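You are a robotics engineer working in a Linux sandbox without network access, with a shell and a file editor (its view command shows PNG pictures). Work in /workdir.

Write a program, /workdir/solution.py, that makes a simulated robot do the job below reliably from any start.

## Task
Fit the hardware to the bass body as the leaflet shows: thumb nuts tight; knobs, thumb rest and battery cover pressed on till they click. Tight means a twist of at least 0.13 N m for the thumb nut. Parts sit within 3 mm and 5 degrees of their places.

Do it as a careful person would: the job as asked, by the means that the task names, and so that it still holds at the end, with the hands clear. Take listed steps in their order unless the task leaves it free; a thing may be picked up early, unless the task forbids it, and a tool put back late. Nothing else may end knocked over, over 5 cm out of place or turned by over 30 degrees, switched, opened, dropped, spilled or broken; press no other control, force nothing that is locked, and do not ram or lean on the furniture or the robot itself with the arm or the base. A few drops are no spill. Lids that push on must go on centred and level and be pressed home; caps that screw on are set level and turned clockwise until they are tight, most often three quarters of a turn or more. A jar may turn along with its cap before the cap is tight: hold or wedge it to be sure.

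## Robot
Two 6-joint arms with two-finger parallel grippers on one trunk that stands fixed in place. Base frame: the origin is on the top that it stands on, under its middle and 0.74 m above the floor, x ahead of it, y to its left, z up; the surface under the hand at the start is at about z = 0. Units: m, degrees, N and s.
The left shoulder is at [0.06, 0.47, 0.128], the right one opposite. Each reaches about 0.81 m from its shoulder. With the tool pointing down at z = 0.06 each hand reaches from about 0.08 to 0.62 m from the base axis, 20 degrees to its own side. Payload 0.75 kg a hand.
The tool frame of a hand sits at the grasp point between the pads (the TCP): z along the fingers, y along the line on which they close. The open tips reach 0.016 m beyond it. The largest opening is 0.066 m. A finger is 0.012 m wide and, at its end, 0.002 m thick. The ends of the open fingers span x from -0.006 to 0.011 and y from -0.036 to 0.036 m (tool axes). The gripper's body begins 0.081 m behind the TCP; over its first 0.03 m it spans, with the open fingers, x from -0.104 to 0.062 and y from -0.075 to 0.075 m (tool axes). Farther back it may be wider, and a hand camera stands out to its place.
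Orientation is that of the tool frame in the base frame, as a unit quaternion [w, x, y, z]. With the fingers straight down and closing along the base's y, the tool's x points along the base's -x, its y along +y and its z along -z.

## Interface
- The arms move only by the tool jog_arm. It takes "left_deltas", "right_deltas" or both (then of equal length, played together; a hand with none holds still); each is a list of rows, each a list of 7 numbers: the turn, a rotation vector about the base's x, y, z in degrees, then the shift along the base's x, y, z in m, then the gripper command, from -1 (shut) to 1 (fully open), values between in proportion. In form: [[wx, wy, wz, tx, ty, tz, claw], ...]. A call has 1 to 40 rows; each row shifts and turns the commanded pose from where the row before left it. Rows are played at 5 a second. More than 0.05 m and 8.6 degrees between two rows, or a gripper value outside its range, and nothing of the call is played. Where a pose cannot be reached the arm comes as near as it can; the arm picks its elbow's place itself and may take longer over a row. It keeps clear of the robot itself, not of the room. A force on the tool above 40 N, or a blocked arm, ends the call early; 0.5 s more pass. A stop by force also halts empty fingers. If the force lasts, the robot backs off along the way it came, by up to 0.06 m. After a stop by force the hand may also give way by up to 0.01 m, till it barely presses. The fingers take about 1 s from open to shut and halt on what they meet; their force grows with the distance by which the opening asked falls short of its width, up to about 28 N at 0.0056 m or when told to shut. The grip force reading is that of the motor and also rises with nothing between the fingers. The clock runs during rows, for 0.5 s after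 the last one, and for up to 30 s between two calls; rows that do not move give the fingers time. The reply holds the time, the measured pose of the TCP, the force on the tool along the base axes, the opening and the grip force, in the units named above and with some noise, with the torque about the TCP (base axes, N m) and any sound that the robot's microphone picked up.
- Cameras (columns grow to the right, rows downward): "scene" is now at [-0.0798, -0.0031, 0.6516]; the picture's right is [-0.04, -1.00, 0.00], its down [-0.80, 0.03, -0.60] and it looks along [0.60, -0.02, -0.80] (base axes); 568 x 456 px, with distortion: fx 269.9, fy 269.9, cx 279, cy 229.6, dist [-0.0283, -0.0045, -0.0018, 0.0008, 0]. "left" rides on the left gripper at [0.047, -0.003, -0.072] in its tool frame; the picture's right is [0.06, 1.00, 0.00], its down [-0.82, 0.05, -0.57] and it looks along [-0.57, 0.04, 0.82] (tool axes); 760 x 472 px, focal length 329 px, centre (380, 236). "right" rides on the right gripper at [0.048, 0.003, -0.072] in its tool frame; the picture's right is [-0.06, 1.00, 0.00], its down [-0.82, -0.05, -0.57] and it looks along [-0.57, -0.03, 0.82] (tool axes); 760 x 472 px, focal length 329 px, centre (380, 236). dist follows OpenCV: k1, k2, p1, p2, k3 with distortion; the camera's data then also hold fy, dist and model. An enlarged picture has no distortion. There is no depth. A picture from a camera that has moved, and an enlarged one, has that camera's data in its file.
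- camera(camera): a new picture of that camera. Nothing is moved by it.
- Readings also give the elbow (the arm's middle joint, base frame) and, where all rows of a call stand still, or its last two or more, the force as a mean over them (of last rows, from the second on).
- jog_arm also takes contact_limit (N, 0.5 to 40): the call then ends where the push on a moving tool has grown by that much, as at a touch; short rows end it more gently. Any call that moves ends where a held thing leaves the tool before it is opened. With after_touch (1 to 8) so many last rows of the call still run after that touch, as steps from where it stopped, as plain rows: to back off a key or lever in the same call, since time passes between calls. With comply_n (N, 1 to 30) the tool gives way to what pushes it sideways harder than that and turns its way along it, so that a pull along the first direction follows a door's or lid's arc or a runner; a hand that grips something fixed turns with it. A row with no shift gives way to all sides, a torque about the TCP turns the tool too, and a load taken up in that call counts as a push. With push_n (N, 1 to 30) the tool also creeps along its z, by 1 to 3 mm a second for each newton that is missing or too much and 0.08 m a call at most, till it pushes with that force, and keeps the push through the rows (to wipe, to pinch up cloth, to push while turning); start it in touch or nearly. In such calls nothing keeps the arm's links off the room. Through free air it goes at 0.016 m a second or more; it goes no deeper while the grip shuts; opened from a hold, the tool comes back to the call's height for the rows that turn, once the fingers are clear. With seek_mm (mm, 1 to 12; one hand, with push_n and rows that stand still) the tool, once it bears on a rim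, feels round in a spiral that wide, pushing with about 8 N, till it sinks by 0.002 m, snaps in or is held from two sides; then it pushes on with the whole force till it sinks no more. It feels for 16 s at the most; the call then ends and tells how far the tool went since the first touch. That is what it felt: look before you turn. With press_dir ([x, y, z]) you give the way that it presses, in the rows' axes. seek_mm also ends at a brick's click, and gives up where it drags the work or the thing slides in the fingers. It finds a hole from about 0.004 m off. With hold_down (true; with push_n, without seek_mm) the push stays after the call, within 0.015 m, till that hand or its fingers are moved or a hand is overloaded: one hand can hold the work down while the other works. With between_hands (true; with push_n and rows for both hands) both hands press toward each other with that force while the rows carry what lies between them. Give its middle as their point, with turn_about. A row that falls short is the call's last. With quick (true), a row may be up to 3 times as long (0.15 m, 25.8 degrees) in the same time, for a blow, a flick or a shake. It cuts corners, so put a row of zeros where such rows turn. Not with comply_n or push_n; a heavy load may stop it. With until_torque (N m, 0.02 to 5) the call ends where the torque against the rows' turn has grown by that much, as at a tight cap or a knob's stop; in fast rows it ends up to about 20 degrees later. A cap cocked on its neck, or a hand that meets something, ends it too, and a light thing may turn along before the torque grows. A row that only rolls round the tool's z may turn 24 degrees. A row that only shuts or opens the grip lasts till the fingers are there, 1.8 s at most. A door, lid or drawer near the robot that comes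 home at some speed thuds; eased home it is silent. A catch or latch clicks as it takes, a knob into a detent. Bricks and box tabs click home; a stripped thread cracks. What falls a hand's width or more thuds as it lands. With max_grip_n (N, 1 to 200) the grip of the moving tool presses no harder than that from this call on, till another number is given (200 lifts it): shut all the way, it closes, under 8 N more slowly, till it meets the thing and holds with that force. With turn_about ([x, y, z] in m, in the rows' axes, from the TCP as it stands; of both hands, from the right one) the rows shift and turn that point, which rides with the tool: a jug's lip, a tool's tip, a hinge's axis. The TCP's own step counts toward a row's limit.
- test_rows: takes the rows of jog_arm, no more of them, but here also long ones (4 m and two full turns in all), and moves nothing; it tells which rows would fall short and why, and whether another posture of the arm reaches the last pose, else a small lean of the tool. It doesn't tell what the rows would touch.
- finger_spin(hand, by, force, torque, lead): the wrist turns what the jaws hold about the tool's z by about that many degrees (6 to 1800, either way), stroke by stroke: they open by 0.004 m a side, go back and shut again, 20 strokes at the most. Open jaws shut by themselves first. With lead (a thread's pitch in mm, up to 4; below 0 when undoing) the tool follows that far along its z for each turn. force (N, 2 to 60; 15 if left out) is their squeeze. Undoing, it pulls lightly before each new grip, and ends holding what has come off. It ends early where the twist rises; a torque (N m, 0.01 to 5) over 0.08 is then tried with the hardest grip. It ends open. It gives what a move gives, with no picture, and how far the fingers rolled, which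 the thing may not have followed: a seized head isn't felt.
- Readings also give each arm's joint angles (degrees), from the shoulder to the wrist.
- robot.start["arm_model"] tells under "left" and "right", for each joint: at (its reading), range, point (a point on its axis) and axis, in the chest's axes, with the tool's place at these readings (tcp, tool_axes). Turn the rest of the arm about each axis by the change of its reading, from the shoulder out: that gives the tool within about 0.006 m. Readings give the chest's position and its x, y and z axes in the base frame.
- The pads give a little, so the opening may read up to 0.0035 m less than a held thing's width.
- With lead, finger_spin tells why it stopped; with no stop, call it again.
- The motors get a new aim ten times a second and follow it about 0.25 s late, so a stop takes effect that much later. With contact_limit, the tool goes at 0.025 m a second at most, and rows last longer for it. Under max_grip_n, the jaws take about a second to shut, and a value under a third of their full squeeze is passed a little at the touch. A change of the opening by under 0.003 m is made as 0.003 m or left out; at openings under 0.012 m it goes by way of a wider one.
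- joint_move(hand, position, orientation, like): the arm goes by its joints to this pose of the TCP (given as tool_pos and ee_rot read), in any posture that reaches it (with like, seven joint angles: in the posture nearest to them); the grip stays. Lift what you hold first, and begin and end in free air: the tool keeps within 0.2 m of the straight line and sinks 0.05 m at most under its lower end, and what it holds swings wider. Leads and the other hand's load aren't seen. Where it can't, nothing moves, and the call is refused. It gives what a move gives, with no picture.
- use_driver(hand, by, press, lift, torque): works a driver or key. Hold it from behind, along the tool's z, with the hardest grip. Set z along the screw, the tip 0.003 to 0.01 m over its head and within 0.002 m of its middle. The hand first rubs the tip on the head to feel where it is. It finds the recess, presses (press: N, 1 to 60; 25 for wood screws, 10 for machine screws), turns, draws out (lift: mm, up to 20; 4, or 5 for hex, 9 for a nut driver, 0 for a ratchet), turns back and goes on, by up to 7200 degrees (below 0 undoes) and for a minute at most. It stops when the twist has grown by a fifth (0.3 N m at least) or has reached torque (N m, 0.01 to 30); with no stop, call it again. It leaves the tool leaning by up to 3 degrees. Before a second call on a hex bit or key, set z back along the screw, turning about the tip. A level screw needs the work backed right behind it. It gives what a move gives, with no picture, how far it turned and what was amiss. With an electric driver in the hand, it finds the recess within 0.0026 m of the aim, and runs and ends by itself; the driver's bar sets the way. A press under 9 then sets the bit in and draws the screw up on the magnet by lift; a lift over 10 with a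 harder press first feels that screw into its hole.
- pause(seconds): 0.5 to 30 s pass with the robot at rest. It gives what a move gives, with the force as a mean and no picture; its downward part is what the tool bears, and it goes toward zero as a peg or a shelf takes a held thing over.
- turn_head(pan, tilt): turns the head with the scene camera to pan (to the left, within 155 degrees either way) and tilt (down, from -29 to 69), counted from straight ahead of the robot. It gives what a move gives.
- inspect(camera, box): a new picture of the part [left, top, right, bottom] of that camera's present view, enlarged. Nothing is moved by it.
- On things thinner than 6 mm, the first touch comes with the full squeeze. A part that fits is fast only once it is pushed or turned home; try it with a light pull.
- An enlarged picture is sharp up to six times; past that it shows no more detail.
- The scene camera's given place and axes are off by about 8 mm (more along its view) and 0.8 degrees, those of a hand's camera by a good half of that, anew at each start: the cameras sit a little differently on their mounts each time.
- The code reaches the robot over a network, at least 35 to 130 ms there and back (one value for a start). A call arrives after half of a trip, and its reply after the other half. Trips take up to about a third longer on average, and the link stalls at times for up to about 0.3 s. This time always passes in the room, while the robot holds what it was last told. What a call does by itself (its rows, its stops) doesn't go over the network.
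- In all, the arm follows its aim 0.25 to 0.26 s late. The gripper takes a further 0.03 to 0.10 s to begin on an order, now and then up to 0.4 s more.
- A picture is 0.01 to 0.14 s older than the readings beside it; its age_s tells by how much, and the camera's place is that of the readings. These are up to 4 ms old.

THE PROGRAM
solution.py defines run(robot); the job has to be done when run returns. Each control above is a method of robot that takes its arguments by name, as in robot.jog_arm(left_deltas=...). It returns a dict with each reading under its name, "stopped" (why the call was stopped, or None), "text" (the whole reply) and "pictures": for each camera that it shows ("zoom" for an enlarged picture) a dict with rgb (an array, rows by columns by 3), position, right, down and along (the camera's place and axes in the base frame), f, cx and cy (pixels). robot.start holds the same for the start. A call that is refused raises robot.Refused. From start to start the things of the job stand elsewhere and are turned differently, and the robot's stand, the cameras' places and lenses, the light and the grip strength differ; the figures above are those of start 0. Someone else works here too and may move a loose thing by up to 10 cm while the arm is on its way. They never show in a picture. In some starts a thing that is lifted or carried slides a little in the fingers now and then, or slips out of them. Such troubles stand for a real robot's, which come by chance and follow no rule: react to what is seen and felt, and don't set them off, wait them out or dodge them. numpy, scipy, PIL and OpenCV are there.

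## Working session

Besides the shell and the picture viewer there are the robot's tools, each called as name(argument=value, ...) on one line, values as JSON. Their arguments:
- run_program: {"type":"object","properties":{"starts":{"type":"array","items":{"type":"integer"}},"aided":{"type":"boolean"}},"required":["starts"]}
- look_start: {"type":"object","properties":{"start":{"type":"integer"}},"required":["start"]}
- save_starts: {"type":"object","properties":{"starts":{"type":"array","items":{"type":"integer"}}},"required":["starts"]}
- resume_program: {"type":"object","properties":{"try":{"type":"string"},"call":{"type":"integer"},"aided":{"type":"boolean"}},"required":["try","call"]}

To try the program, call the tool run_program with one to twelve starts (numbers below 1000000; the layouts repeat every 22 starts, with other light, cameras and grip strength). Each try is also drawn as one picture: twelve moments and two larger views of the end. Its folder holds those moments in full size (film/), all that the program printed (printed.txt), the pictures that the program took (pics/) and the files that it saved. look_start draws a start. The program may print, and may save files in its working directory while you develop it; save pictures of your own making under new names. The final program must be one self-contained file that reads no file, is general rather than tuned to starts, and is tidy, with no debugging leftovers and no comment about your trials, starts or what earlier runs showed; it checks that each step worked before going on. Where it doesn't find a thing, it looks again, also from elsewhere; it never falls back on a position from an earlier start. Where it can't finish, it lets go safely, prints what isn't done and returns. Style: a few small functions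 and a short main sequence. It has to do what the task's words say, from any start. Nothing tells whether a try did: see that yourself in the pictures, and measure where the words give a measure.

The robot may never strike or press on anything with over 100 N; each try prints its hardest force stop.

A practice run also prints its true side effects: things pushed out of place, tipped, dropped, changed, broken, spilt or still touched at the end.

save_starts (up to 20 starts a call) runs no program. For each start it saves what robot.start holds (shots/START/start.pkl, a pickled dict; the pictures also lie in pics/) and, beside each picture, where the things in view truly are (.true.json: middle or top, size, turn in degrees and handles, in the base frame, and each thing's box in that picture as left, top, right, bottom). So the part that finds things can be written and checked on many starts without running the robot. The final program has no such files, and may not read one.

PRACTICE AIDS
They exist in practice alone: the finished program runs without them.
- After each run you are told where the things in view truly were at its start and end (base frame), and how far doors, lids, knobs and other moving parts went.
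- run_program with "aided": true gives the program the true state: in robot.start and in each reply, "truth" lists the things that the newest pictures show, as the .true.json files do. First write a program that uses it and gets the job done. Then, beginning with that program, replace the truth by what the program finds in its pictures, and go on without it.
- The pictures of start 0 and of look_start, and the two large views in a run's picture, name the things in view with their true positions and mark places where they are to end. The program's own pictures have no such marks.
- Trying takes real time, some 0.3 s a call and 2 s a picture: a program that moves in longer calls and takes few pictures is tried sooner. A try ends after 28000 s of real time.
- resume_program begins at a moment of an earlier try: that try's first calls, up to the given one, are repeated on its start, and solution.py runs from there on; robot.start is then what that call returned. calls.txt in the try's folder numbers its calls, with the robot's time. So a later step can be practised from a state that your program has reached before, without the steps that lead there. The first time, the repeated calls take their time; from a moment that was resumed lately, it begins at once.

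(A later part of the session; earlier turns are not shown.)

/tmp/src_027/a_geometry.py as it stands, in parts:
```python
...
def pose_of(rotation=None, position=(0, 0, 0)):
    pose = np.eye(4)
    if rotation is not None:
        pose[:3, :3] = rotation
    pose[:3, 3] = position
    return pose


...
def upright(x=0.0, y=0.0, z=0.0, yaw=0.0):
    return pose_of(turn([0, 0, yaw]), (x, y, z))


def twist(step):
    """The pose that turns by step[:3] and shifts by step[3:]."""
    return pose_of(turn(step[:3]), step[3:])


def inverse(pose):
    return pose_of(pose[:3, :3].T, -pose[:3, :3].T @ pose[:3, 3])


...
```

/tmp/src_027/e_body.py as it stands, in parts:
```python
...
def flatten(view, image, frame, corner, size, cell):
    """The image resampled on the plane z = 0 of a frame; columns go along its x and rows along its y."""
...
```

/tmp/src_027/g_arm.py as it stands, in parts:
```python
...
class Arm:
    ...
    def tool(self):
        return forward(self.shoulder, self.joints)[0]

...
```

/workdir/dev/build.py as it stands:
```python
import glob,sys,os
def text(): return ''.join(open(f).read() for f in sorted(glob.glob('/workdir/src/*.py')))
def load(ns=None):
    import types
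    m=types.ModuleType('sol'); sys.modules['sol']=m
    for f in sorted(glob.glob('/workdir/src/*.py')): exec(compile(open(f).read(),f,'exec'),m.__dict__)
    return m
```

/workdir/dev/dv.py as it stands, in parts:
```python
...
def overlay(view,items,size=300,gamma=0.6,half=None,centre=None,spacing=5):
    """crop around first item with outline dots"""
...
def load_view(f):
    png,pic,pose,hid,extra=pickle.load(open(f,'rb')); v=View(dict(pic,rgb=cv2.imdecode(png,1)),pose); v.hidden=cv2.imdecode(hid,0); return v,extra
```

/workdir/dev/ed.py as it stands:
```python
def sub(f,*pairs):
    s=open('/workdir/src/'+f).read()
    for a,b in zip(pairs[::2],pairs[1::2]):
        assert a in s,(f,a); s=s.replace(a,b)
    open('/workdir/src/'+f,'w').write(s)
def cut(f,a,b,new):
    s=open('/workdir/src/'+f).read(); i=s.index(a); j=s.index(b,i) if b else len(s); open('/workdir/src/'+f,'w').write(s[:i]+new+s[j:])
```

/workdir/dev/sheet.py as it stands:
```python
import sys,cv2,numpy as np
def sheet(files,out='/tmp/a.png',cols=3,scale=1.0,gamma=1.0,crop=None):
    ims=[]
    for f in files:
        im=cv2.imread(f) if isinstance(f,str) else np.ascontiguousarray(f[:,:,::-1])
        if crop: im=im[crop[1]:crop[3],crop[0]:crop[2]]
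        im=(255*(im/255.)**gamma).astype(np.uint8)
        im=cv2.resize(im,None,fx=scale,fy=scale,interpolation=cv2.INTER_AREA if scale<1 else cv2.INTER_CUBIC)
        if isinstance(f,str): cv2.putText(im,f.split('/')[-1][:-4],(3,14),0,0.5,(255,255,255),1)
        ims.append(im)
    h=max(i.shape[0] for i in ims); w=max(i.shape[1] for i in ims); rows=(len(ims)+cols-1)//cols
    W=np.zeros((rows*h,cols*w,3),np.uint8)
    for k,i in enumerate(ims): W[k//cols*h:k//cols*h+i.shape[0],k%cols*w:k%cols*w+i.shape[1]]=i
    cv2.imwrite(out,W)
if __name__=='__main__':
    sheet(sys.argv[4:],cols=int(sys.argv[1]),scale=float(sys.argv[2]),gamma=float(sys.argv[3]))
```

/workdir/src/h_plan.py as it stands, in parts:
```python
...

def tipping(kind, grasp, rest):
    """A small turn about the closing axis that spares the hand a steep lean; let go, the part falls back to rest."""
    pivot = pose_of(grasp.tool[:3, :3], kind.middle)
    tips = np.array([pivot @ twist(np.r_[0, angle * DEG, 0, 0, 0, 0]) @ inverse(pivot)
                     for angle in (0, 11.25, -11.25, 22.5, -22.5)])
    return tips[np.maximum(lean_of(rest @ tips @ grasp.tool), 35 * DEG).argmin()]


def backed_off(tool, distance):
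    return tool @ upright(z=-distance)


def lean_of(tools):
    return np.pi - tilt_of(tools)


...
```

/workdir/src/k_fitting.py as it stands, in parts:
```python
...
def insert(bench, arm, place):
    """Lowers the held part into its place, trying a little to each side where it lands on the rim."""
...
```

```bash
cd /workdir/dev && python3 - <<'E'
from ed import *
cut('h_plan.py','def tipping','def backed_off','''def tipping(kind, grasp, rest):
    """A small turn about the closing axis that spares the hand a steep lean; let go, the part falls back to rest."""
    up, pivot = rest[2, :3], pose_of(grasp.tool[:3, :3], kind.middle)
    toppling = np.arctan2(np.abs(np.cross(up, grasp.tool[:3, 1])) @ kind.size, np.abs(up) @ kind.size)
    tips = np.array([pivot @ twist(np.r_[0, angle, 0, 0, 0, 0]) @ inverse(pivot)
                     for angle in np.array([0, 1, -1, 2, -2]) * 11.25 * DEG if abs(angle) <= 0.57 * toppling])
    return tips[np.maximum(lean_of(rest @ tips @ grasp.tool), 35 * DEG).argmin()]


''')
E
cd ..; grep -n "examine saddle\|examine knob\|examine battery" runs/02[67]_start{26,27,37}/log.txt 2>/dev/null | cut -c1-150 | head -40; ls runs | tail -30 | tr '\n' ' '; du -sh runs; df -h /workdir | tail -1
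```

```text
runs/026_start27/log.txt:51:81 176s   examine battery 0.83 196.23 0.80 0.80 1.00 (216.4 -3.9 -6.6 -119.0°) 7.02
runs/027_start27/log.txt:52:77 190s   examine battery 0.40 0.57 0.52 0.94 (264.2 -79.8 38.1 2.5°) 2.38 -2.65
runs/027_start27/log.txt:53:79 194s   examine battery 0.79 0.79 0.73 0.76 (270.5 -78.7 5.8 -87.0°) 0.00 -34.03
runs/027_start27/log.txt:55:89 223s   examine battery 0.69 0.91 0.81 1.00 (260.8 -115.5 28.2 92.3°) 82.17 -12.05
runs/027_start27/log.txt:57:99 252s   examine battery 0.82 0.82 0.65 1.00 (271.7 -112.7 20.2 92.8°) 180.00 -37.14
runs/027_start27/log.txt:59:109 281s   examine battery 0.00 0.00 0.00 0.00 (255.8 -115.4 4.0 0.0°) 0.00 -35.82
runs/027_start27/log.txt:60:111 285s   examine battery 0.89 0.89 0.74 0.64 (282.7 -129.2 62.9 -33.3°) 90.00 15.36
runs/027_start27/log.txt:64:123 320s   examine battery 0.00 0.00 0.00 0.00 (238.5 -90.3 38.5 0.0°) 0.00 -1.29
runs/027_start27/log.txt:65:125 324s   examine battery 0.00 0.00 0.00 0.00 (254.6 -113.7 1.3 0.0°) 0.00 -38.55
runs/027_start27/log.txt:67:136 346s   examine battery 0.51 0.51 0.43 0.67 (235.5 -0.8 9.7 -155.2°) 90.00 -43.12
runs/027_start27/log.txt:68:138 350s   examine battery 0.43 0.53 0.47 0.73 (228.8 7.9 20.6 -178.1°) 91.53 -2.93
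runs/027_start27/log.txt:69:142 366s   examine battery 0.57 0.57 0.43 0.95 (271.3 -94.4 42.5 -87.3°) 0.00 2.68
runs/027_start27/log.txt:70:144 370s   examine battery 0.87 0.87 0.74 0.70 (264.0 -129.8 67.7 -97.8°) 90.00 17.03
runs/027_start27/log.txt:77:165 430s   examine battery 0.00 0.00 0.00 0.00 (254.6 -111.3 3.1 0.0°) 0.00 -36.75
runs/027_start27/log.txt:78:167 434s   examine battery 0.85 0.85 0.72 0.80 (282.2 -129.3 67.2 125.4°) 90.02 16.50
runs/027_start27/log.txt:85:183 477s   examine battery 0.00 0.00 0.00 0.00 (256.2 -114.6 2.7 0.0°) 0.00 -37.16
runs/027_start27/log.txt:86:185 481s   examine battery 0.00 0.00 0.00 0.00 (248.0 -70.4 0.7 0.0°) 0.00 -39.14
runs/027_start27/log.txt:88:196 502s   examine battery 0.48 0.57 0.43 0.71 (228.3 1.8 19.2 -174.5°) 145.92 -24.15
runs/027_start27/log.txt:89:198 507s   examine battery 0.44 0.55 0.41 0.67 (225.6 -20.3 58.2 98.3°) 78.41 38.02
runs/027_start27/log.txt:90:202 522s   examine battery 0.00 0.00 0.00 0.00 (254.1 -110.6 1.6 0.0°) 0.00 -38.27
runs/027_start27/log.txt:91:204 526s   examine battery 0.00 0.00 0.00 0.00 (247.7 -70.4 1.1 0.0°) 0.00 -38.69
runs/027_start27/log.txt:92:208 539s   examine battery 0.00 0.00 0.00 0.00 (204.8 12.8 0.2 0.0°) 0.00 0.33
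runs/027_start27/log.txt:93:210 544s   examine battery 0.00 0.00 0.00 0.00 (226.4 -34.6 39.7 0.0°) 0.00 -0.17
runs/027_start27/log.txt:94:214 557s   examine battery 0.00 0.00 0.00 0.00 (256.5 -112.3 6.4 0.0°) 0.00 -33.43
runs/027_start27/log.txt:95:216 561s   examine battery 0.58 0.66 0.61 0.78 (269.1 -128.4 41.4 -90.9°) 27.31 3.71
runs/027_start27/log.txt:99:228 596s   examine battery 0.00 0.00 0.00 0.00 (237.0 -90.4 38.8 0.0°) 0.00 -0.99
runs/027_start27/log.txt:100:230 600s   examine battery 0.00 0.00 0.00 0.00 (256.3 -114.1 1.7 0.0°) 0.00 -38.16
runs/027_start27/log.txt:102:241 622s   examine battery 0.47 0.60 0.41 0.66 (234.2 1.9 20.9 -151.3°) 122.15 -24.97
runs/027_start27/log.txt:103:245 637s   examine battery 0.00 0.00 0.00 0.00 (256.4 -113.6 1.9 0.0°) 0.00 -37.88
runs/027_start27/log.txt:104:247 641s   examine battery 0.75 0.75 0.56 0.96 (271.7 -125.3 50.7 -87.3°) 179.99 -6.58
runs/027_start27/log.txt:108:259 675s   examine battery 0.00 0.00 0.00 0.00 (256.1 -114.0 2.4 0.0°) 0.00 -37.42
runs/027_start27/log.txt:109:261 679s   examine battery 0.00 0.00 0.00 0.00 (246.5 -70.3 1.7 0.0°) 0.00 -38.10
runs/027_start27/log.txt:111:272 702s   examine battery 0.40 0.82 0.72 0.66 (222.3 1.6 29.9 10.1°) 118.27 -1.37
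runs/027_start27/log.txt:114:288 734s   examine battery 0.57 0.57 0.36 0.79 (233.0 1.4 19.2 -18.0°) 89.99 -4.49
runs/027_start27/log.txt:115:290 739s   examine battery 0.48 0.48 0.39 0.68 (214.3 5.9 64.7 61.2°) 90.00 40.94
runs/027_start27/log.txt:116:294 753s   examine battery 0.55 0.86 0.76 0.76 (235.0 4.5 20.1 -172.1°) 62.69 -0.25
runs/027_start27/log.txt:523:851 1866s   examine saddle 0.88 0.88 0.84 1.00 (140.7 -117.0 5.3 78.8°) 89.98 -1.53
runs/027_start27/log.txt:767:1288 2758s   examine knob 0.88 0.88 0.81 1.00 (21.0 157.4 11.5 117.0°) 89.98 1.98
runs/027_start37/log.txt:536:836 1748s   examine saddle 0.82 0.92 0.86 0.96 (127.8 -16.2 -1.5 84.6°) 3.24 -2.19
016_start26 017_start26 018_start26 019_start26 020_start26 021_start26 022_start0 022_start29 023_start0 024_start24 024_start26 024_start28 024_start31 025_start31 026_start22 026_start27 026_start28 026_start31 026_start32 026_start33 027_start27 027_start33 027_start34 027_start35 027_start36 027_start37 027_start38 027_start39 027_start40 027_start41 4.3G	runs
/dev/vda        252G  6.2G   75G   8% /
```

```bash
cd /workdir; python3 dev/rep.py 027_start27 027_start37 | cut -c1-1900; cat dev/snaps.sh; cat dev/trail.py
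```

```text
027_start27 3344s | 0@45 bayL0~ bayR0 <67:battery held thing left tool> ex <79:battery no hand can take battery> ex <89:battery no hand can take battery> ex <99:battery no hand can take battery> ex bayR45~ <113:battery battery is not where it was> ex bayR45~ <146:battery battery has been moved> bayR56~ <154:battery battery is not where it was> ex bayR45~ <173:battery fingers missed battery> ex bayR11~ <218:battery battery is not where it was> ex bayR56~ <249:battery battery is not where it was> ex <272:battery no hand can take battery> ex bayL34~ <294:battery no clear way for arm> bayR34~ <299:battery no clear way for arm> bayR34~ bayR0 P0 | 1@350 prpL0~ prpR0 P0 | 2@397 pipL0 | 3@423 pipL0~ pipR0 | 4@455 coeR0 | 5@473 breR0 | 6@495 thtR0 TT10 | 7@582 thtR0 TT4 | 8@652 thtR0 TT12 | 9@735 thtR0 TT9 | 10@827 saeR0 <835:saddle held thing left tool> ex saeR0~ saeL0~ saeR56~ saeR0 P0 | 11@1180 saeR0 | 12@1202 saeR0 | 13@1226 saeR24~ saeR0 | 14@1264 knbL4 <1272:knob held thing left tool> ex knbL0~
027_start37 1964s | 0@47 bayL32~ bayL0 P0 | 1@94 prpL0 P0 | 2@126 pipL0 | 3@145 pipL0 | 4@171 coeR8~ coeL0 | 5@208 breR0~ <212:plate bridge plate is not where it was> ex breR0~ breL0 | 6@269 thtR0 TT14 | 7@355 thtR0~ thtL0 TT13 | 8@459 thtR0~ <466:thumb nut no clear way for arm> thtR0~ <488:thumb nut no clear way for arm> thtR0~ <509:thumb nut no clear way for arm> thtR0~ <532:thumb nut no clear way for arm> thtR0~ <554:thumb nut no clear way for arm> thtR0~ thtL0 TT4 | 9@664 thtR0~ thtL0 <678:thumb nut no clear way for arm> thtL0 TT8 | 10@764 saeR24~ saeL0 | 11@803 saeR0~ saeL0 <826:saddle held thing left tool> ex saeL0 <836:saddle no clear way for arm> saeL0 <848:at 43 N (readings are from after stop)> saeR0~ <860:saddle hand does not get there> saeR4~ <871:saddle hand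 does not get there> saeL8 <876:saddle no clear way for arm> saeR8~ <881:saddle no clear way for arm> saeL8 <886:saddle no clear way for arm> saeR8~ <891:saddle no clear way for arm> saeL8 <896:saddle no clear way for arm> saeR8~ <901:saddle no clear way for arm> saeL8 <906:saddle no clear way for arm> saeR8~ <911:saddle no clear way for arm> saeL8 <916:saddle no clear way for arm> saeR8~ <921:saddle no clear way for arm> saeL8 <926:saddle no clear way for arm> saeR8~ <931:saddle no clear way for arm> saeL8 <936:saddle no clear way for arm> saeR8~ <941:saddle no clear way for arm> saeL8 <946:saddle no clear way for arm> saeR8~ <951:saddle no clear way for arm> saeL8 <956:saddle no clear way for arm> saeR8~ <961:saddle no clear way for arm>
#!/bin/bash
# usage: snaps.sh run cols pattern...
r=$1; c=$2; shift 2; f=""
for p in "$@"; do f="$f $(ls /workdir/runs/$r/snap_*$p*.jpg 2>/dev/null)"; done
python3 - $c $(echo $f | tr ' ' '\n' | sort -u) <<'P'
import sys,cv2; sys.path.insert(0,'/workdir/dev')
from sheet import sheet
sheet([cv2.imread(f)[:,:,::-1] for f in sys.argv[2:]],cols=int(sys.argv[1]))
P
import pickle,sys,glob
L=pickle.load(open(glob.glob(f'/workdir/runs/{sys.argv[1]}*')[0]+'/log.pkl','rb')); a,b=int(sys.argv[3]),int(sys.argv[4]); seen=set()
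for i,(n,k,r) in enumerate(L[:b]):
    for t in r.get('truth') or []:
        if sys.argv[2] in t['name']:
            s=(tuple(round(c*1000/4) for c in t['centre']),round(t['tilt']/10))
            if s not in seen and i>=a: print(i+1,[round(c*1000) for c in t['centre']],t['yaw'],t['tilt'],end='; ')
            seen.add(s)
print()
```

```bash
cd /workdir; dev/snaps.sh 027_start27 6 0851_close 0294_close 0079_close 0111_close 1288_close 0077_close $(ls runs/027_start27 | grep -E "snap_(11[3-8][0-9]|120[0-9])_(part|held|fitted)" | sed -E 's/snap_(.*)\.jpg/\1/' | tail -12 | tr '\n' ' '); python3 dev/trail.py 027_start27 saddle 820 1200 | cut -c1-900
```

```text
834 [155, -120, 16] 79.0 0; 835 [153, -117, 7] 79.0 90; 857 [153, -117, 15] 79.0 90; 858 [145, -116, 29] 0.0 91; 859 [145, -116, 30] 0.0 91; 860 [146, -114, 16] 0.0 90; 861 [146, -117, 13] 0.0 90; 862 [145, -115, 14] 0.0 90; 863 [145, -115, 7] 0.0 90; 871 [145, -114, 7] 0.0 90; 873 [147, -107, 27] 0.0 90; 875 [145, -105, 18] 0.0 90; 876 [145, -107, 14] 1.0 90; 877 [145, -106, 7] 1.0 90; 887 [144, -99, 27] 0.0 90; 888 [144, -98, 27] 0.0 90; 889 [145, -95, 11] 0.0 103; 890 [145, -96, 9] 0.0 103; 892 [145, -97, 7] 1.0 90; 900 [144, -98, 14] 1.0 91; 901 [146, -90, 27] 0.0 90; 903 [146, -87, 11] 0.0 102; 904 [145, -87, 9] 0.0 103; 909 [144, -88, 7] 1.0 90; 920 [144, -87, 13] 1.0 89; 921 [146, -83, 24] 0.0 90; 924 [145, -82, 16] 0.0 91; 925 [145, -83, 15] 0.0 90; 926 [145, -81, 11] 0.0 90; 927 [146, -83, 7] 0.0 91; 939 [145, -75, 20] 0.0 89; 941 [147, -76, 21] 0.0 92; 942 [146, -75, 15] 0.0 92
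```

View /tmp/a.png

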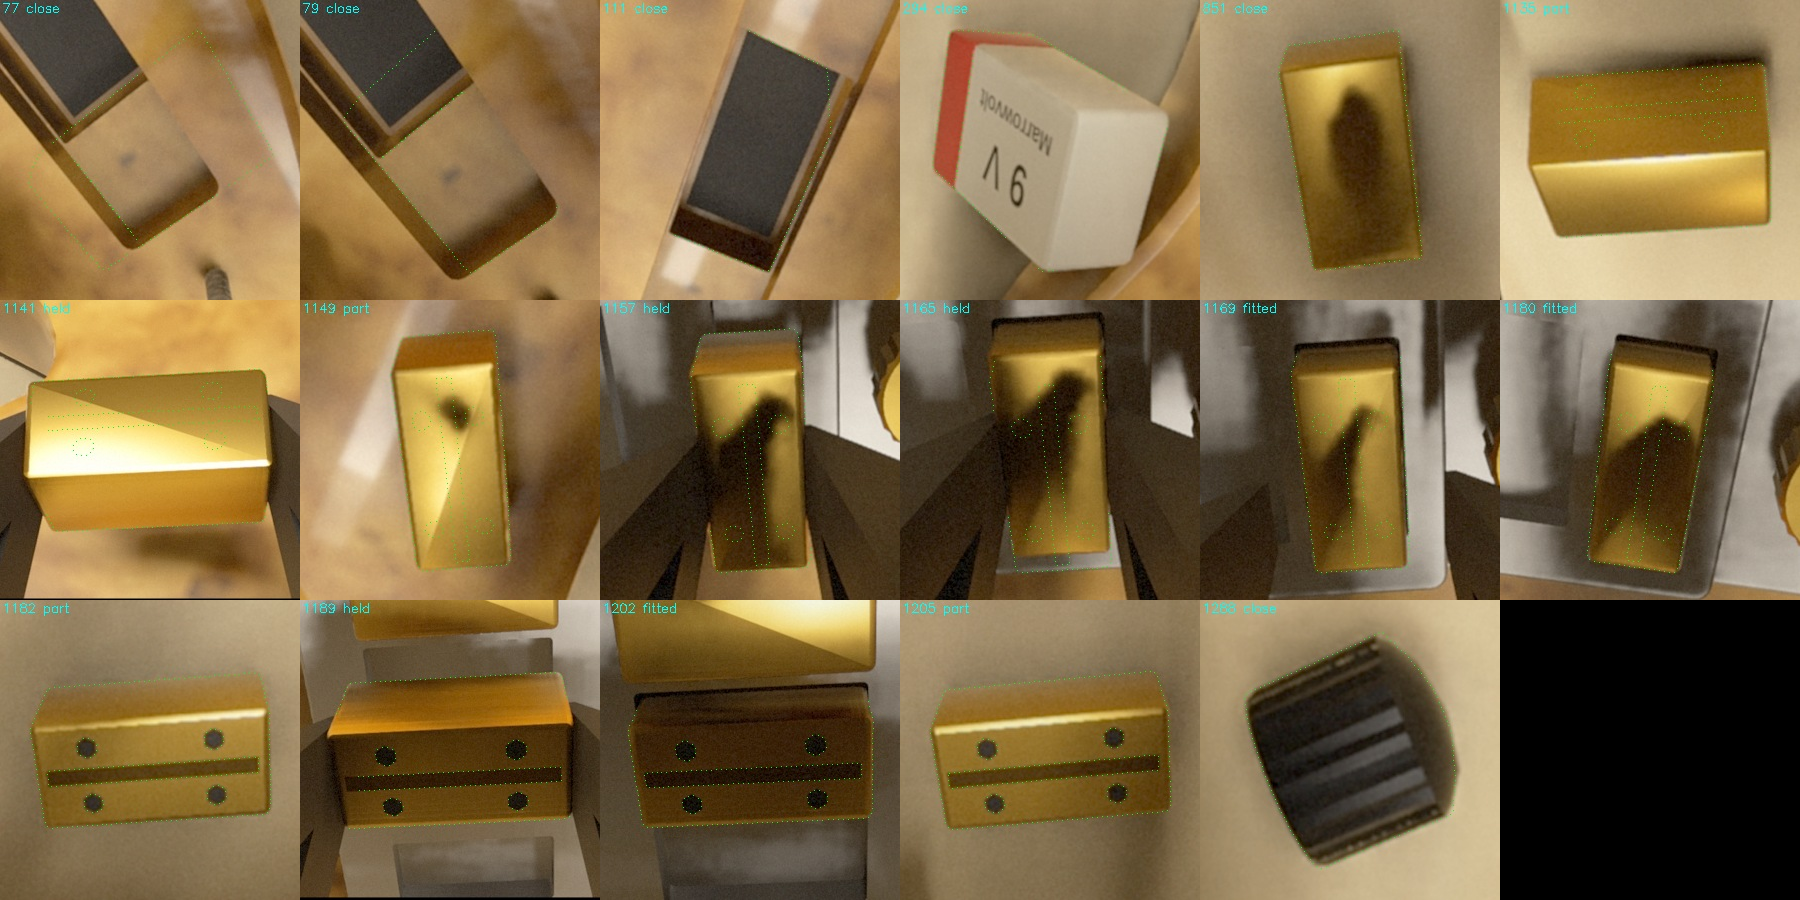

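```bash
cd /workdir/dev; cat > /tmp/t1.py <<'E'
import sys; sys.path.insert(0,'/workdir/dev')
from dv import *
ims=[]
for name in ('battery','preamp','thumb rest','battery cover','knob','thumb nut'):
    for run in ('027_start35','027_start38','027_start39'):
        for f in sorted(glob.glob(f'/workdir/runs/{run}/view_*_part.pkl')):
            ex=pickle.load(open(f,'rb'))[4]
            if ex[0]==[name]:
                v,ex=load_view(f); ims.append(overlay(v,[(SHAPES[name],ex[1][0])],size=230,spacing=30)); break
sheet(ims,cols=6)
E
python3 /tmp/t1.py
```

```text
(no output)
```

View /tmp/a.png

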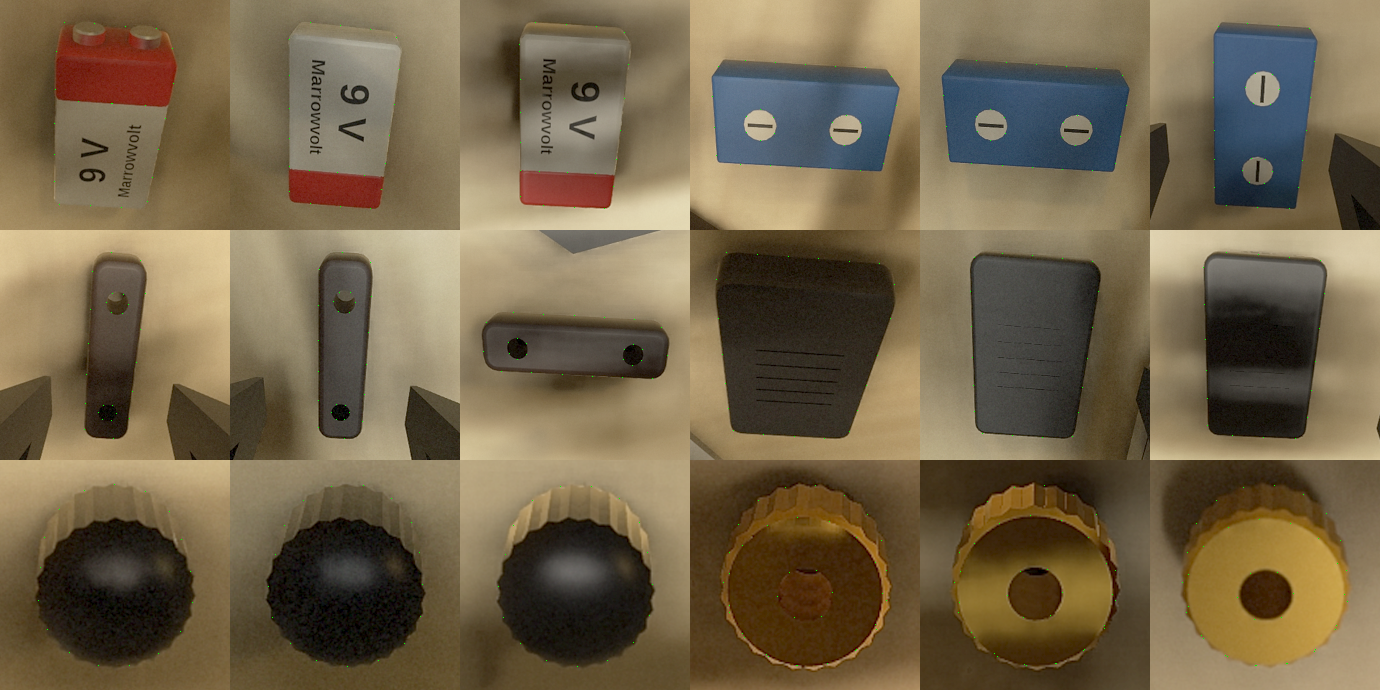

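```bash
cd /workdir; python3 - <<'E'
import re,glob,numpy as np
seqs=[]
for f in glob.glob('runs/027_*/log.txt'):
    cur=[]
    for l in open(f):
        if ' down ' in l:
            v=re.findall(r'\[([^\]]*)\]',l)[1].split(); cur.append([round(float(x),1) for x in v])
        elif cur: seqs.append((f[9:16],l.split()[0],cur)); cur=[]
print(len(seqs),[sum(len(s[2])==k for s in seqs) for k in (1,2,3)])
print(np.percentile([s[2][0][2] for s in seqs],[0,1,5,25,50,75,95,99,100]))
for s in seqs:
    if len(s[2])==3 or s[2][0][2]<-4 : print(s)
E
grep -h "examine" runs/02[67]_*/log.txt | grep -v battery | cut -c1-110
```

```text
276 [242, 23, 11]
[-10.9    -6.5    -2.025  -0.5     0.1     0.725   2.2     2.825   5.9  ]
('start37', '257', [[-0.3, 0.4, -7.4], [0.8, -0.2, 0.9]])
('start37', '578', [[-0.5, -0.3, -2.1], [0.0, 0.0, 2.8], [0.9, -0.2, 1.5]])
('start37', '848', [[0.1, 0.8, -10.9], [-0.0, 1.1, -10.8]])
('start37', '859', [[3.7, -2.0, -4.5]])
('start38', '66', [[2.9, -1.6, -3.1], [3.2, -1.9, -2.0], [3.2, -1.8, -1.8]])
('start33', '377', [[-0.3, 0.0, -1.4], [0.5, -0.9, 3.6], [-0.1, -1.8, -1.9]])
('start33', '510', [[0.5, 0.2, 2.5], [0.8, 0.4, 2.6], [-0.8, -1.0, -2.7]])
('start33', '563', [[-0.4, -1.2, -1.7], [0.6, -0.2, 2.6], [-0.2, 0.3, -2.1]])
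('start33', '636', [[3.0, 0.8, -7.8], [3.2, 1.3, -7.3], [2.7, 2.6, -6.6]])
('start33', '651', [[0.3, 3.6, -6.2], [0.5, 4.2, -4.7], [0.1, -2.9, 6.0]])
('start33', '759', [[-0.4, 0.3, -1.7], [-0.1, -1.2, 4.5], [0.8, 2.3, -3.9]])
('start33', '1171', [[0.1, -2.3, -4.9], [0.0, -2.4, -4.1], [0.1, -2.7, -2.9]])
('start33', '1300', [[0.1, 0.9, -3.6], [0.1, 0.9, -2.9], [0.0, 0.1, -2.6]])
('start41', '107', [[0.5, 1.6, 3.3], [-0.3, -0.1, 3.3], [-0.7, -0.4, 3.0]])
726 1366s   examine thumb nut 0.55 49.56 0.53 0.68 0.20 (457.0 -18.4 12.8 -75.0°) 106.52
728 1368s   examine thumb nut 0.62 26.79 0.91 0.91 0.10 (444.5 -44.8 55.1 -0.1°) 179.47
739 1381s   examine thumb nut 0.72 24.18 0.64 0.64 0.26 (448.9 -56.0 49.4 -139.2°) 90.26
741 1383s   examine thumb nut 0.59 40.07 0.46 0.55 0.13 (458.6 -21.7 15.9 5.5°) 145.19
747 1398s   examine thumb nut 0.75 59.82 0.70 0.70 0.42 (425.0 -41.0 50.1 -93.2°) 91.07
749 1400s   examine thumb nut 0.62 54.73 0.67 0.67 0.10 (453.7 -50.1 -0.5 -0.0°) 0.12
753 1405s   examine thumb nut 0.63 42.76 0.78 0.78 0.40 (425.1 -41.3 50.2 -94.2°) 89.29
755 1408s   examine thumb nut 0.62 22.33 0.15 0.27 0.32 (407.4 -112.2 15.2 -1.2°) 153.64
759 1412s   examine thumb nut 0.64 33.56 0.11 0.30 0.13 (488.3 -81.2 10.7 -127.7°) 106.32
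769 1430s   examine thumb nut 0.53 30.11 0.67 0.67 0.15 (376.0 111.8 -0.0 -0.0°) 0.13
774 1440s   examine thumb nut 0.84 22.85 0.61 0.61 0.50 (309.7 -74.1 50.5 -91.5°) 91.41
776 1442s   examine thumb nut 0.59 57.77 0.25 0.25 0.45 (307.4 -88.1 16.7 0.1°) 178.68
781 1452s   examine thumb nut 0.82 25.93 0.66 0.92 0.26 (524.6 73.5 51.6 -92.4°) 109.79
783 1455s   examine thumb nut 0.75 31.92 0.61 0.92 0.26 (525.8 151.6 51.8 -88.2°) 104.86
787 1460s   examine thumb nut 0.71 20.57 0.66 0.98 0.26 (363.4 128.0 48.7 -5.1°) 80.41
796 1476s   examine thumb nut 0.56 84.37 0.30 0.46 1.00 (221.6 27.3 6.2 -89.7°) 92.97
798 1478s   examine thumb nut 0.70 23.29 0.20 0.20 0.21 (255.8 -4.9 16.5 -0.1°) 179.95
808 1493s   examine thumb nut 0.65 24.36 0.64 0.64 0.39 (310.7 -75.4 49.6 -80.8°) 89.23
815 1507s   examine thumb nut 0.56 28.00 0.50 0.59 0.34 (486.6 142.0 8.1 -34.5°) 87.77
819 1513s   examine thumb nut 0.52 84.06 0.35 0.35 1.00 (208.1 44.9 9.1 174.2°) 94.50
823 1519s   examine thumb nut 0.74 34.86 0.59 0.95 0.25 (533.9 157.5 14.3 -88.7°) 117.11
825 1525s   examine thumb nut 0.53 15.95 0.15 0.15 1.00 (597.9 183.3 9.2 -79.8°) 89.13
836 1548s   examine thumb nut 0.67 25.43 0.29 0.29 0.36 (393.3 -315.0 9.1 -115.6°) 90.15
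853 1583s   examine thumb nut 0.62 61.99 0.51 0.51 0.40 (144.1 -48.2 41.9 0.3°) 1.10
857 1588s   examine thumb nut 0.56 56.65 0.63 0.63 0.82 (153.8 41.6 62.5 -92.0°) 90.70
869 1608s   examine thumb nut 0.65 38.93 0.61 0.91 0.27 (152.4 51.2 14.1 -91.7°) 99.80
887 1638s   examine thumb nut 0.55 25.54 0.45 0.53 0.41 (175.6 -7.0 5.7 125.3°) 55.76
894 1653s   examine thumb nut 0.51 86.66 0.19 0.34 1.00 (203.8 52.2 9.1 174.4°) 91.87
896 1654s   examine thumb nut 0.51 86.27 0.20 0.20 1.00 (201.5 72.5 10.2 -93.0°) 91.40
904 1666s   examine thumb nut 0.65 25.52 0.29 0.29 0.53 (110.6 148.0 9.2 -150.9°) 90.14
908 1671s   examine thumb nut 0.58 32.77 0.53 0.53 0.33 (104.0 150.6 50.2 -69.6°) 89.50
920 1697s   examine thumb nut 0.52 49.03 0.00 0.00 0.00 (358.9 117.1 0.5 0.0°) 0.00
922 1699s   examine thumb nut 0.58 20.06 0.12 0.12 0.73 (336.0 112.5 49.8 58.6°) 89.05
931 1714s   examine thumb nut 0.52 42.15 0.21 0.21 0.14 (380.2 -120.6 14.3 -0.0°) 179.68
962 1776s   examine thumb nut 0.61 25.76 0.18 0.18 0.33 (443.1 133.1 11.0 -175.4°) 89.79
967 1787s   examine thumb nut 0.50 28.14 0.22 0.22 0.33 (392.0 -126.2 10.1 174.6°) 90.18
995 1864s   examine thumb nut 0.82 29.54 0.49 0.49 0.44 (527.5 21.0 51.2 -93.5°) 89.01
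997 1866s   examine thumb nut 0.61 30.27 0.64 0.64 0.53 (497.3 56.1 51.2 91.7°) 90.90
1009 1885s   examine thumb nut 0.88 25.35 0.66 0.93 0.26 (536.4 106.7 14.7 -92.9°) 112.64
1011 1887s   examine thumb nut 0.87 23.47 0.56 0.95 0.25 (519.1 135.8 52.0 -83.9°) 112.67
1022 1900s   examine thumb nut 0.88 27.30 0.54 0.90 0.27 (536.8 92.8 13.7 -88.4°) 113.96
1024 1902s   examine thumb nut 0.85 25.72 0.60 0.94 0.26 (517.7 122.1 54.5 -88.4°) 114.03
1032 1921s   examine thumb nut 0.75 36.89 0.58 0.90 0.26 (536.5 111.0 13.9 -97.7°) 112.56
1034 1927s   examine thumb nut 0.74 31.74 0.48 0.48 0.41 (524.8 29.7 49.6 -93.2°) 89.92
1038 1935s   examine thumb nut 0.57 67.60 0.13 0.13 0.30 (369.6 54.0 15.4 -0.0°) 179.84
1042 1940s   examine thumb nut 0.69 46.06 0.61 0.61 0.19 (544.4 -31.2 10.1 -104.5°) 89.78
1044 1946s   examine thumb nut 0.56 46.13 0.52 0.52 0.40 (526.5 27.0 50.3 -93.5°) 89.86
1048 1954s   examine thumb nut 0.63 40.89 0.16 0.16 0.09 (366.2 11.8 0.4 0.0°) 0.08
1054 1962s   examine thumb nut 0.63 48.58 0.55 0.92 0.26 (536.9 117.1 12.4 -88.7°) 113.39
1056 1963s   examine thumb nut 0.57 50.10 0.49 0.91 0.26 (535.5 150.6 12.6 -88.6°) 113.82
1064 1974s   examine thumb nut 0.52 90.96 0.07 0.07 0.93 (286.8 105.2 10.6 -93.3°) 89.20
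1090 2024s   examine thumb nut 0.56 83.71 0.34 0.34 1.00 (203.0 52.4 10.3 -91.3°) 91.46
1094 2029s   examine thumb nut 0.55 87.64 0.19 0.19 1.00 (194.0 -28.5 10.3 83.0°) 90.95
1096 2031s   examine thumb nut 0.50 38.34 0.44 0.52 0.42 (175.2 -10.7 57.3 2.2°) 146.84
1100 2044s   examine thumb nut 0.54 46.42 0.62 0.73 0.13 (676.3 235.3 -0.5 -0.2°) 14.10
1119 2081s   examine thumb nut 0.69 42.26 0.31 0.31 1.00 (221.1 -52.3 10.4 -90.5°) 90.93
1126 2096s   examine thumb nut 0.98 19.98 0.30 0.74 0.06 (670.0 234.9 15.3 -0.7°) 155.69
1136 2110s   examine thumb nut 0.53 38.12 0.38 0.38 0.31 (104.5 142.2 49.3 -34.2°) 91.06
1186 2225s   examine thumb nut 0.54 84.48 0.15 0.28 1.00 (37.7 22.6 18.0 -5.2°) 142.63
1196 2249s   examine thumb nut 0.60 32.27 0.36 0.49 0.32 (110.4 139.7 53.2 -0.4°) 161.90
1227 2317s   examine thumb nut 0.50 41.47 0.88 0.88 0.24 (150.9 -343.5 10.0 -73.1°) 90.12
1248 2369s   examine thumb nut 0.56 23.26 0.27 0.27 0.15 (375.5 -466.9 15.8 -0.0°) 179.89
1256 2386s   examine thumb nut 0.69 24.82 0.18 0.18 0.53 (313.3 -482.9 10.2 -151.7°) 90.11
851 1866s   examine saddle 0.88 0.88 0.84 1.00 (140.7 -117.0 5.3 78.8°) 89.98 -1.53
1288 2758s   examine knob 0.88 0.88 0.81 1.00 (21.0 157.4 11.5 117.0°) 89.98 1.98
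960 1882s   examine saddle 0.64 0.75 0.70 1.00 (71.0 -28.1 -2.1 0.3°) 14.79 -4.92
976 1911s   examine saddle 0.68 0.78 0.73 1.00 (71.1 -20.8 -0.7 -1.2°) 14.13 -3.67
992 1945s   examine saddle 0.76 0.76 0.71 1.00 (71.8 -24.3 -3.2 -0.2°) 0.06 -3.09
228 483s   examine bridge plate 0.62 0.62 0.49 0.94 (342.3 -216.2 -4.4 76.7°) 0.05 -4.29
230 492s   examine bridge plate 0.32 0.53 0.43 1.00 (317.9 -239.5 67.8 165.5°) 87.51 -0.85
234 509s   examine bridge plate 0.56 0.69 0.65 0.95 (342.9 -217.9 -0.5 76.6°) 0.83 -1.39
836 1748s   examine saddle 0.82 0.92 0.86 0.96 (127.8 -16.2 -1.5 84.6°) 3.24 -2.19
192 403s   examine pickup 0.98 0.98 0.97 0.94 (138.0 61.5 0.2 -0.6°) 0.02 0.42
203 419s   examine pickup 0.95 0.95 0.93 0.98 (134.0 145.3 0.6 96.2°) 0.24 0.77
276 578s   examine bridge plate 0.71 0.71 0.66 0.91 (327.0 -589.2 -2.3 93.8°) 0.06 -2.25
295 639s   examine bridge plate 0.71 0.71 0.69 0.87 (300.5 -590.6 8.5 93.8°) 180.00 -3.42
310 675s   examine bridge plate 0.71 0.71 0.66 0.90 (326.8 -589.0 -2.7 93.7°) 0.11 -2.75
325 713s   examine bridge plate 0.74 0.74 0.65 0.89 (326.8 -589.1 -1.4 93.9°) 0.14 -1.43
340 749s   examine bridge plate 0.72 0.72 0.58 0.99 (327.0 -589.2 -1.4 93.8°) 0.20 -1.39
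355 787s   examine bridge plate 0.70 0.70 0.55 0.96 (327.2 -588.8 -1.1 93.9°) 0.18 -1.25
372 830s   examine bridge plate 0.74 0.74 0.68 0.84 (326.8 -589.3 -2.5 93.8°) 0.05 -2.41
387 863s   examine bridge plate 0.72 0.72 0.70 0.93 (327.2 -589.2 -1.9 93.9°) 0.06 -1.88
402 898s   examine bridge plate 0.77 0.77 0.76 0.95 (326.8 -589.0 -2.5 93.6°) 0.11 -2.47
417 936s   examine bridge plate 0.78 0.78 0.76 0.94 (327.0 -588.7 -2.2 93.9°) 0.12 -2.28
432 969s   examine bridge plate 0.71 0.71 0.65 0.89 (326.7 -589.0 -2.7 93.7°) 0.09 -2.67
447 1002s   examine bridge plate 0.74 0.74 0.64 0.88 (326.8 -589.1 -1.6 93.8°) 0.15 -1.60
462 1033s   examine bridge plate 0.71 0.71 0.57 0.99 (327.2 -589.3 -1.0 93.8°) 0.20 -1.01
477 1065s   examine bridge plate 0.73 0.73 0.60 0.95 (327.2 -588.8 -1.1 93.8°) 0.15 -1.20
494 1102s   examine bridge plate 0.74 0.74 0.66 0.87 (326.9 -589.3 -2.8 93.8°) 0.07 -2.71
509 1134s   examine bridge plate 0.72 0.72 0.65 0.91 (327.1 -589.3 -2.6 93.8°) 0.08 -2.56
524 1170s   examine bridge plate 0.78 0.78 0.76 0.95 (327.4 -588.7 -2.4 93.6°) 0.09 -2.32
539 1209s   examine bridge plate 0.77 0.77 0.75 0.93 (326.9 -588.8 -2.3 93.8°) 0.12 -2.30
554 1247s   examine bridge plate 0.70 0.70 0.64 0.92 (326.7 -588.9 -3.0 93.7°) 0.09 -2.96
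569 1284s   examine bridge plate 0.75 0.75 0.65 0.88 (326.8 -589.0 -1.5 93.8°) 0.12 -1.55
584 1318s   examine bridge plate 0.71 0.71 0.57 0.99 (327.1 -589.3 -1.2 93.7°) 0.23 -1.23
599 1356s   examine bridge plate 0.70 0.70 0.55 0.96 (327.4 -589.0 -1.2 93.9°) 0.15 -1.24
616 1400s   examine bridge plate 0.71 0.71 0.65 0.87 (326.9 -589.1 -2.3 93.8°) 0.10 -2.33
```

```bash
cd /workdir/dev; cat > /tmp/t1.py <<'E'
import sys; sys.path.insert(0,'/workdir/dev')
from dv import *
ims=[]
for run in ('027_start35','027_start38','027_start39','027_start33'):
    for f in sorted(glob.glob(f'/workdir/runs/{run}/view_*_part.pkl')):
        ex=pickle.load(open(f,'rb'))[4]
        if ex[0]==['battery']:
            v,ex=load_view(f); P=ex[1][0]@upright(z=17.5); im,_=flatten(v,v.rgb,P,(-26,-15),(520,300),0.1); im=im[::-1].copy()
            for x in range(-25,26,5): im[:8,int((x+26)*10)]=(0,255,0)
            for y in range(-10,11,5): im[int(299-(y+15)*10),:8]=(0,255,0)
            ims.append(im); break
cv2.imwrite('/tmp/a.png',np.vstack([np.hstack(ims[:2]),np.hstack(ims[2:4])])[:,:,::-1])
E
python3 /tmp/t1.py
```

```text
(no output)
```

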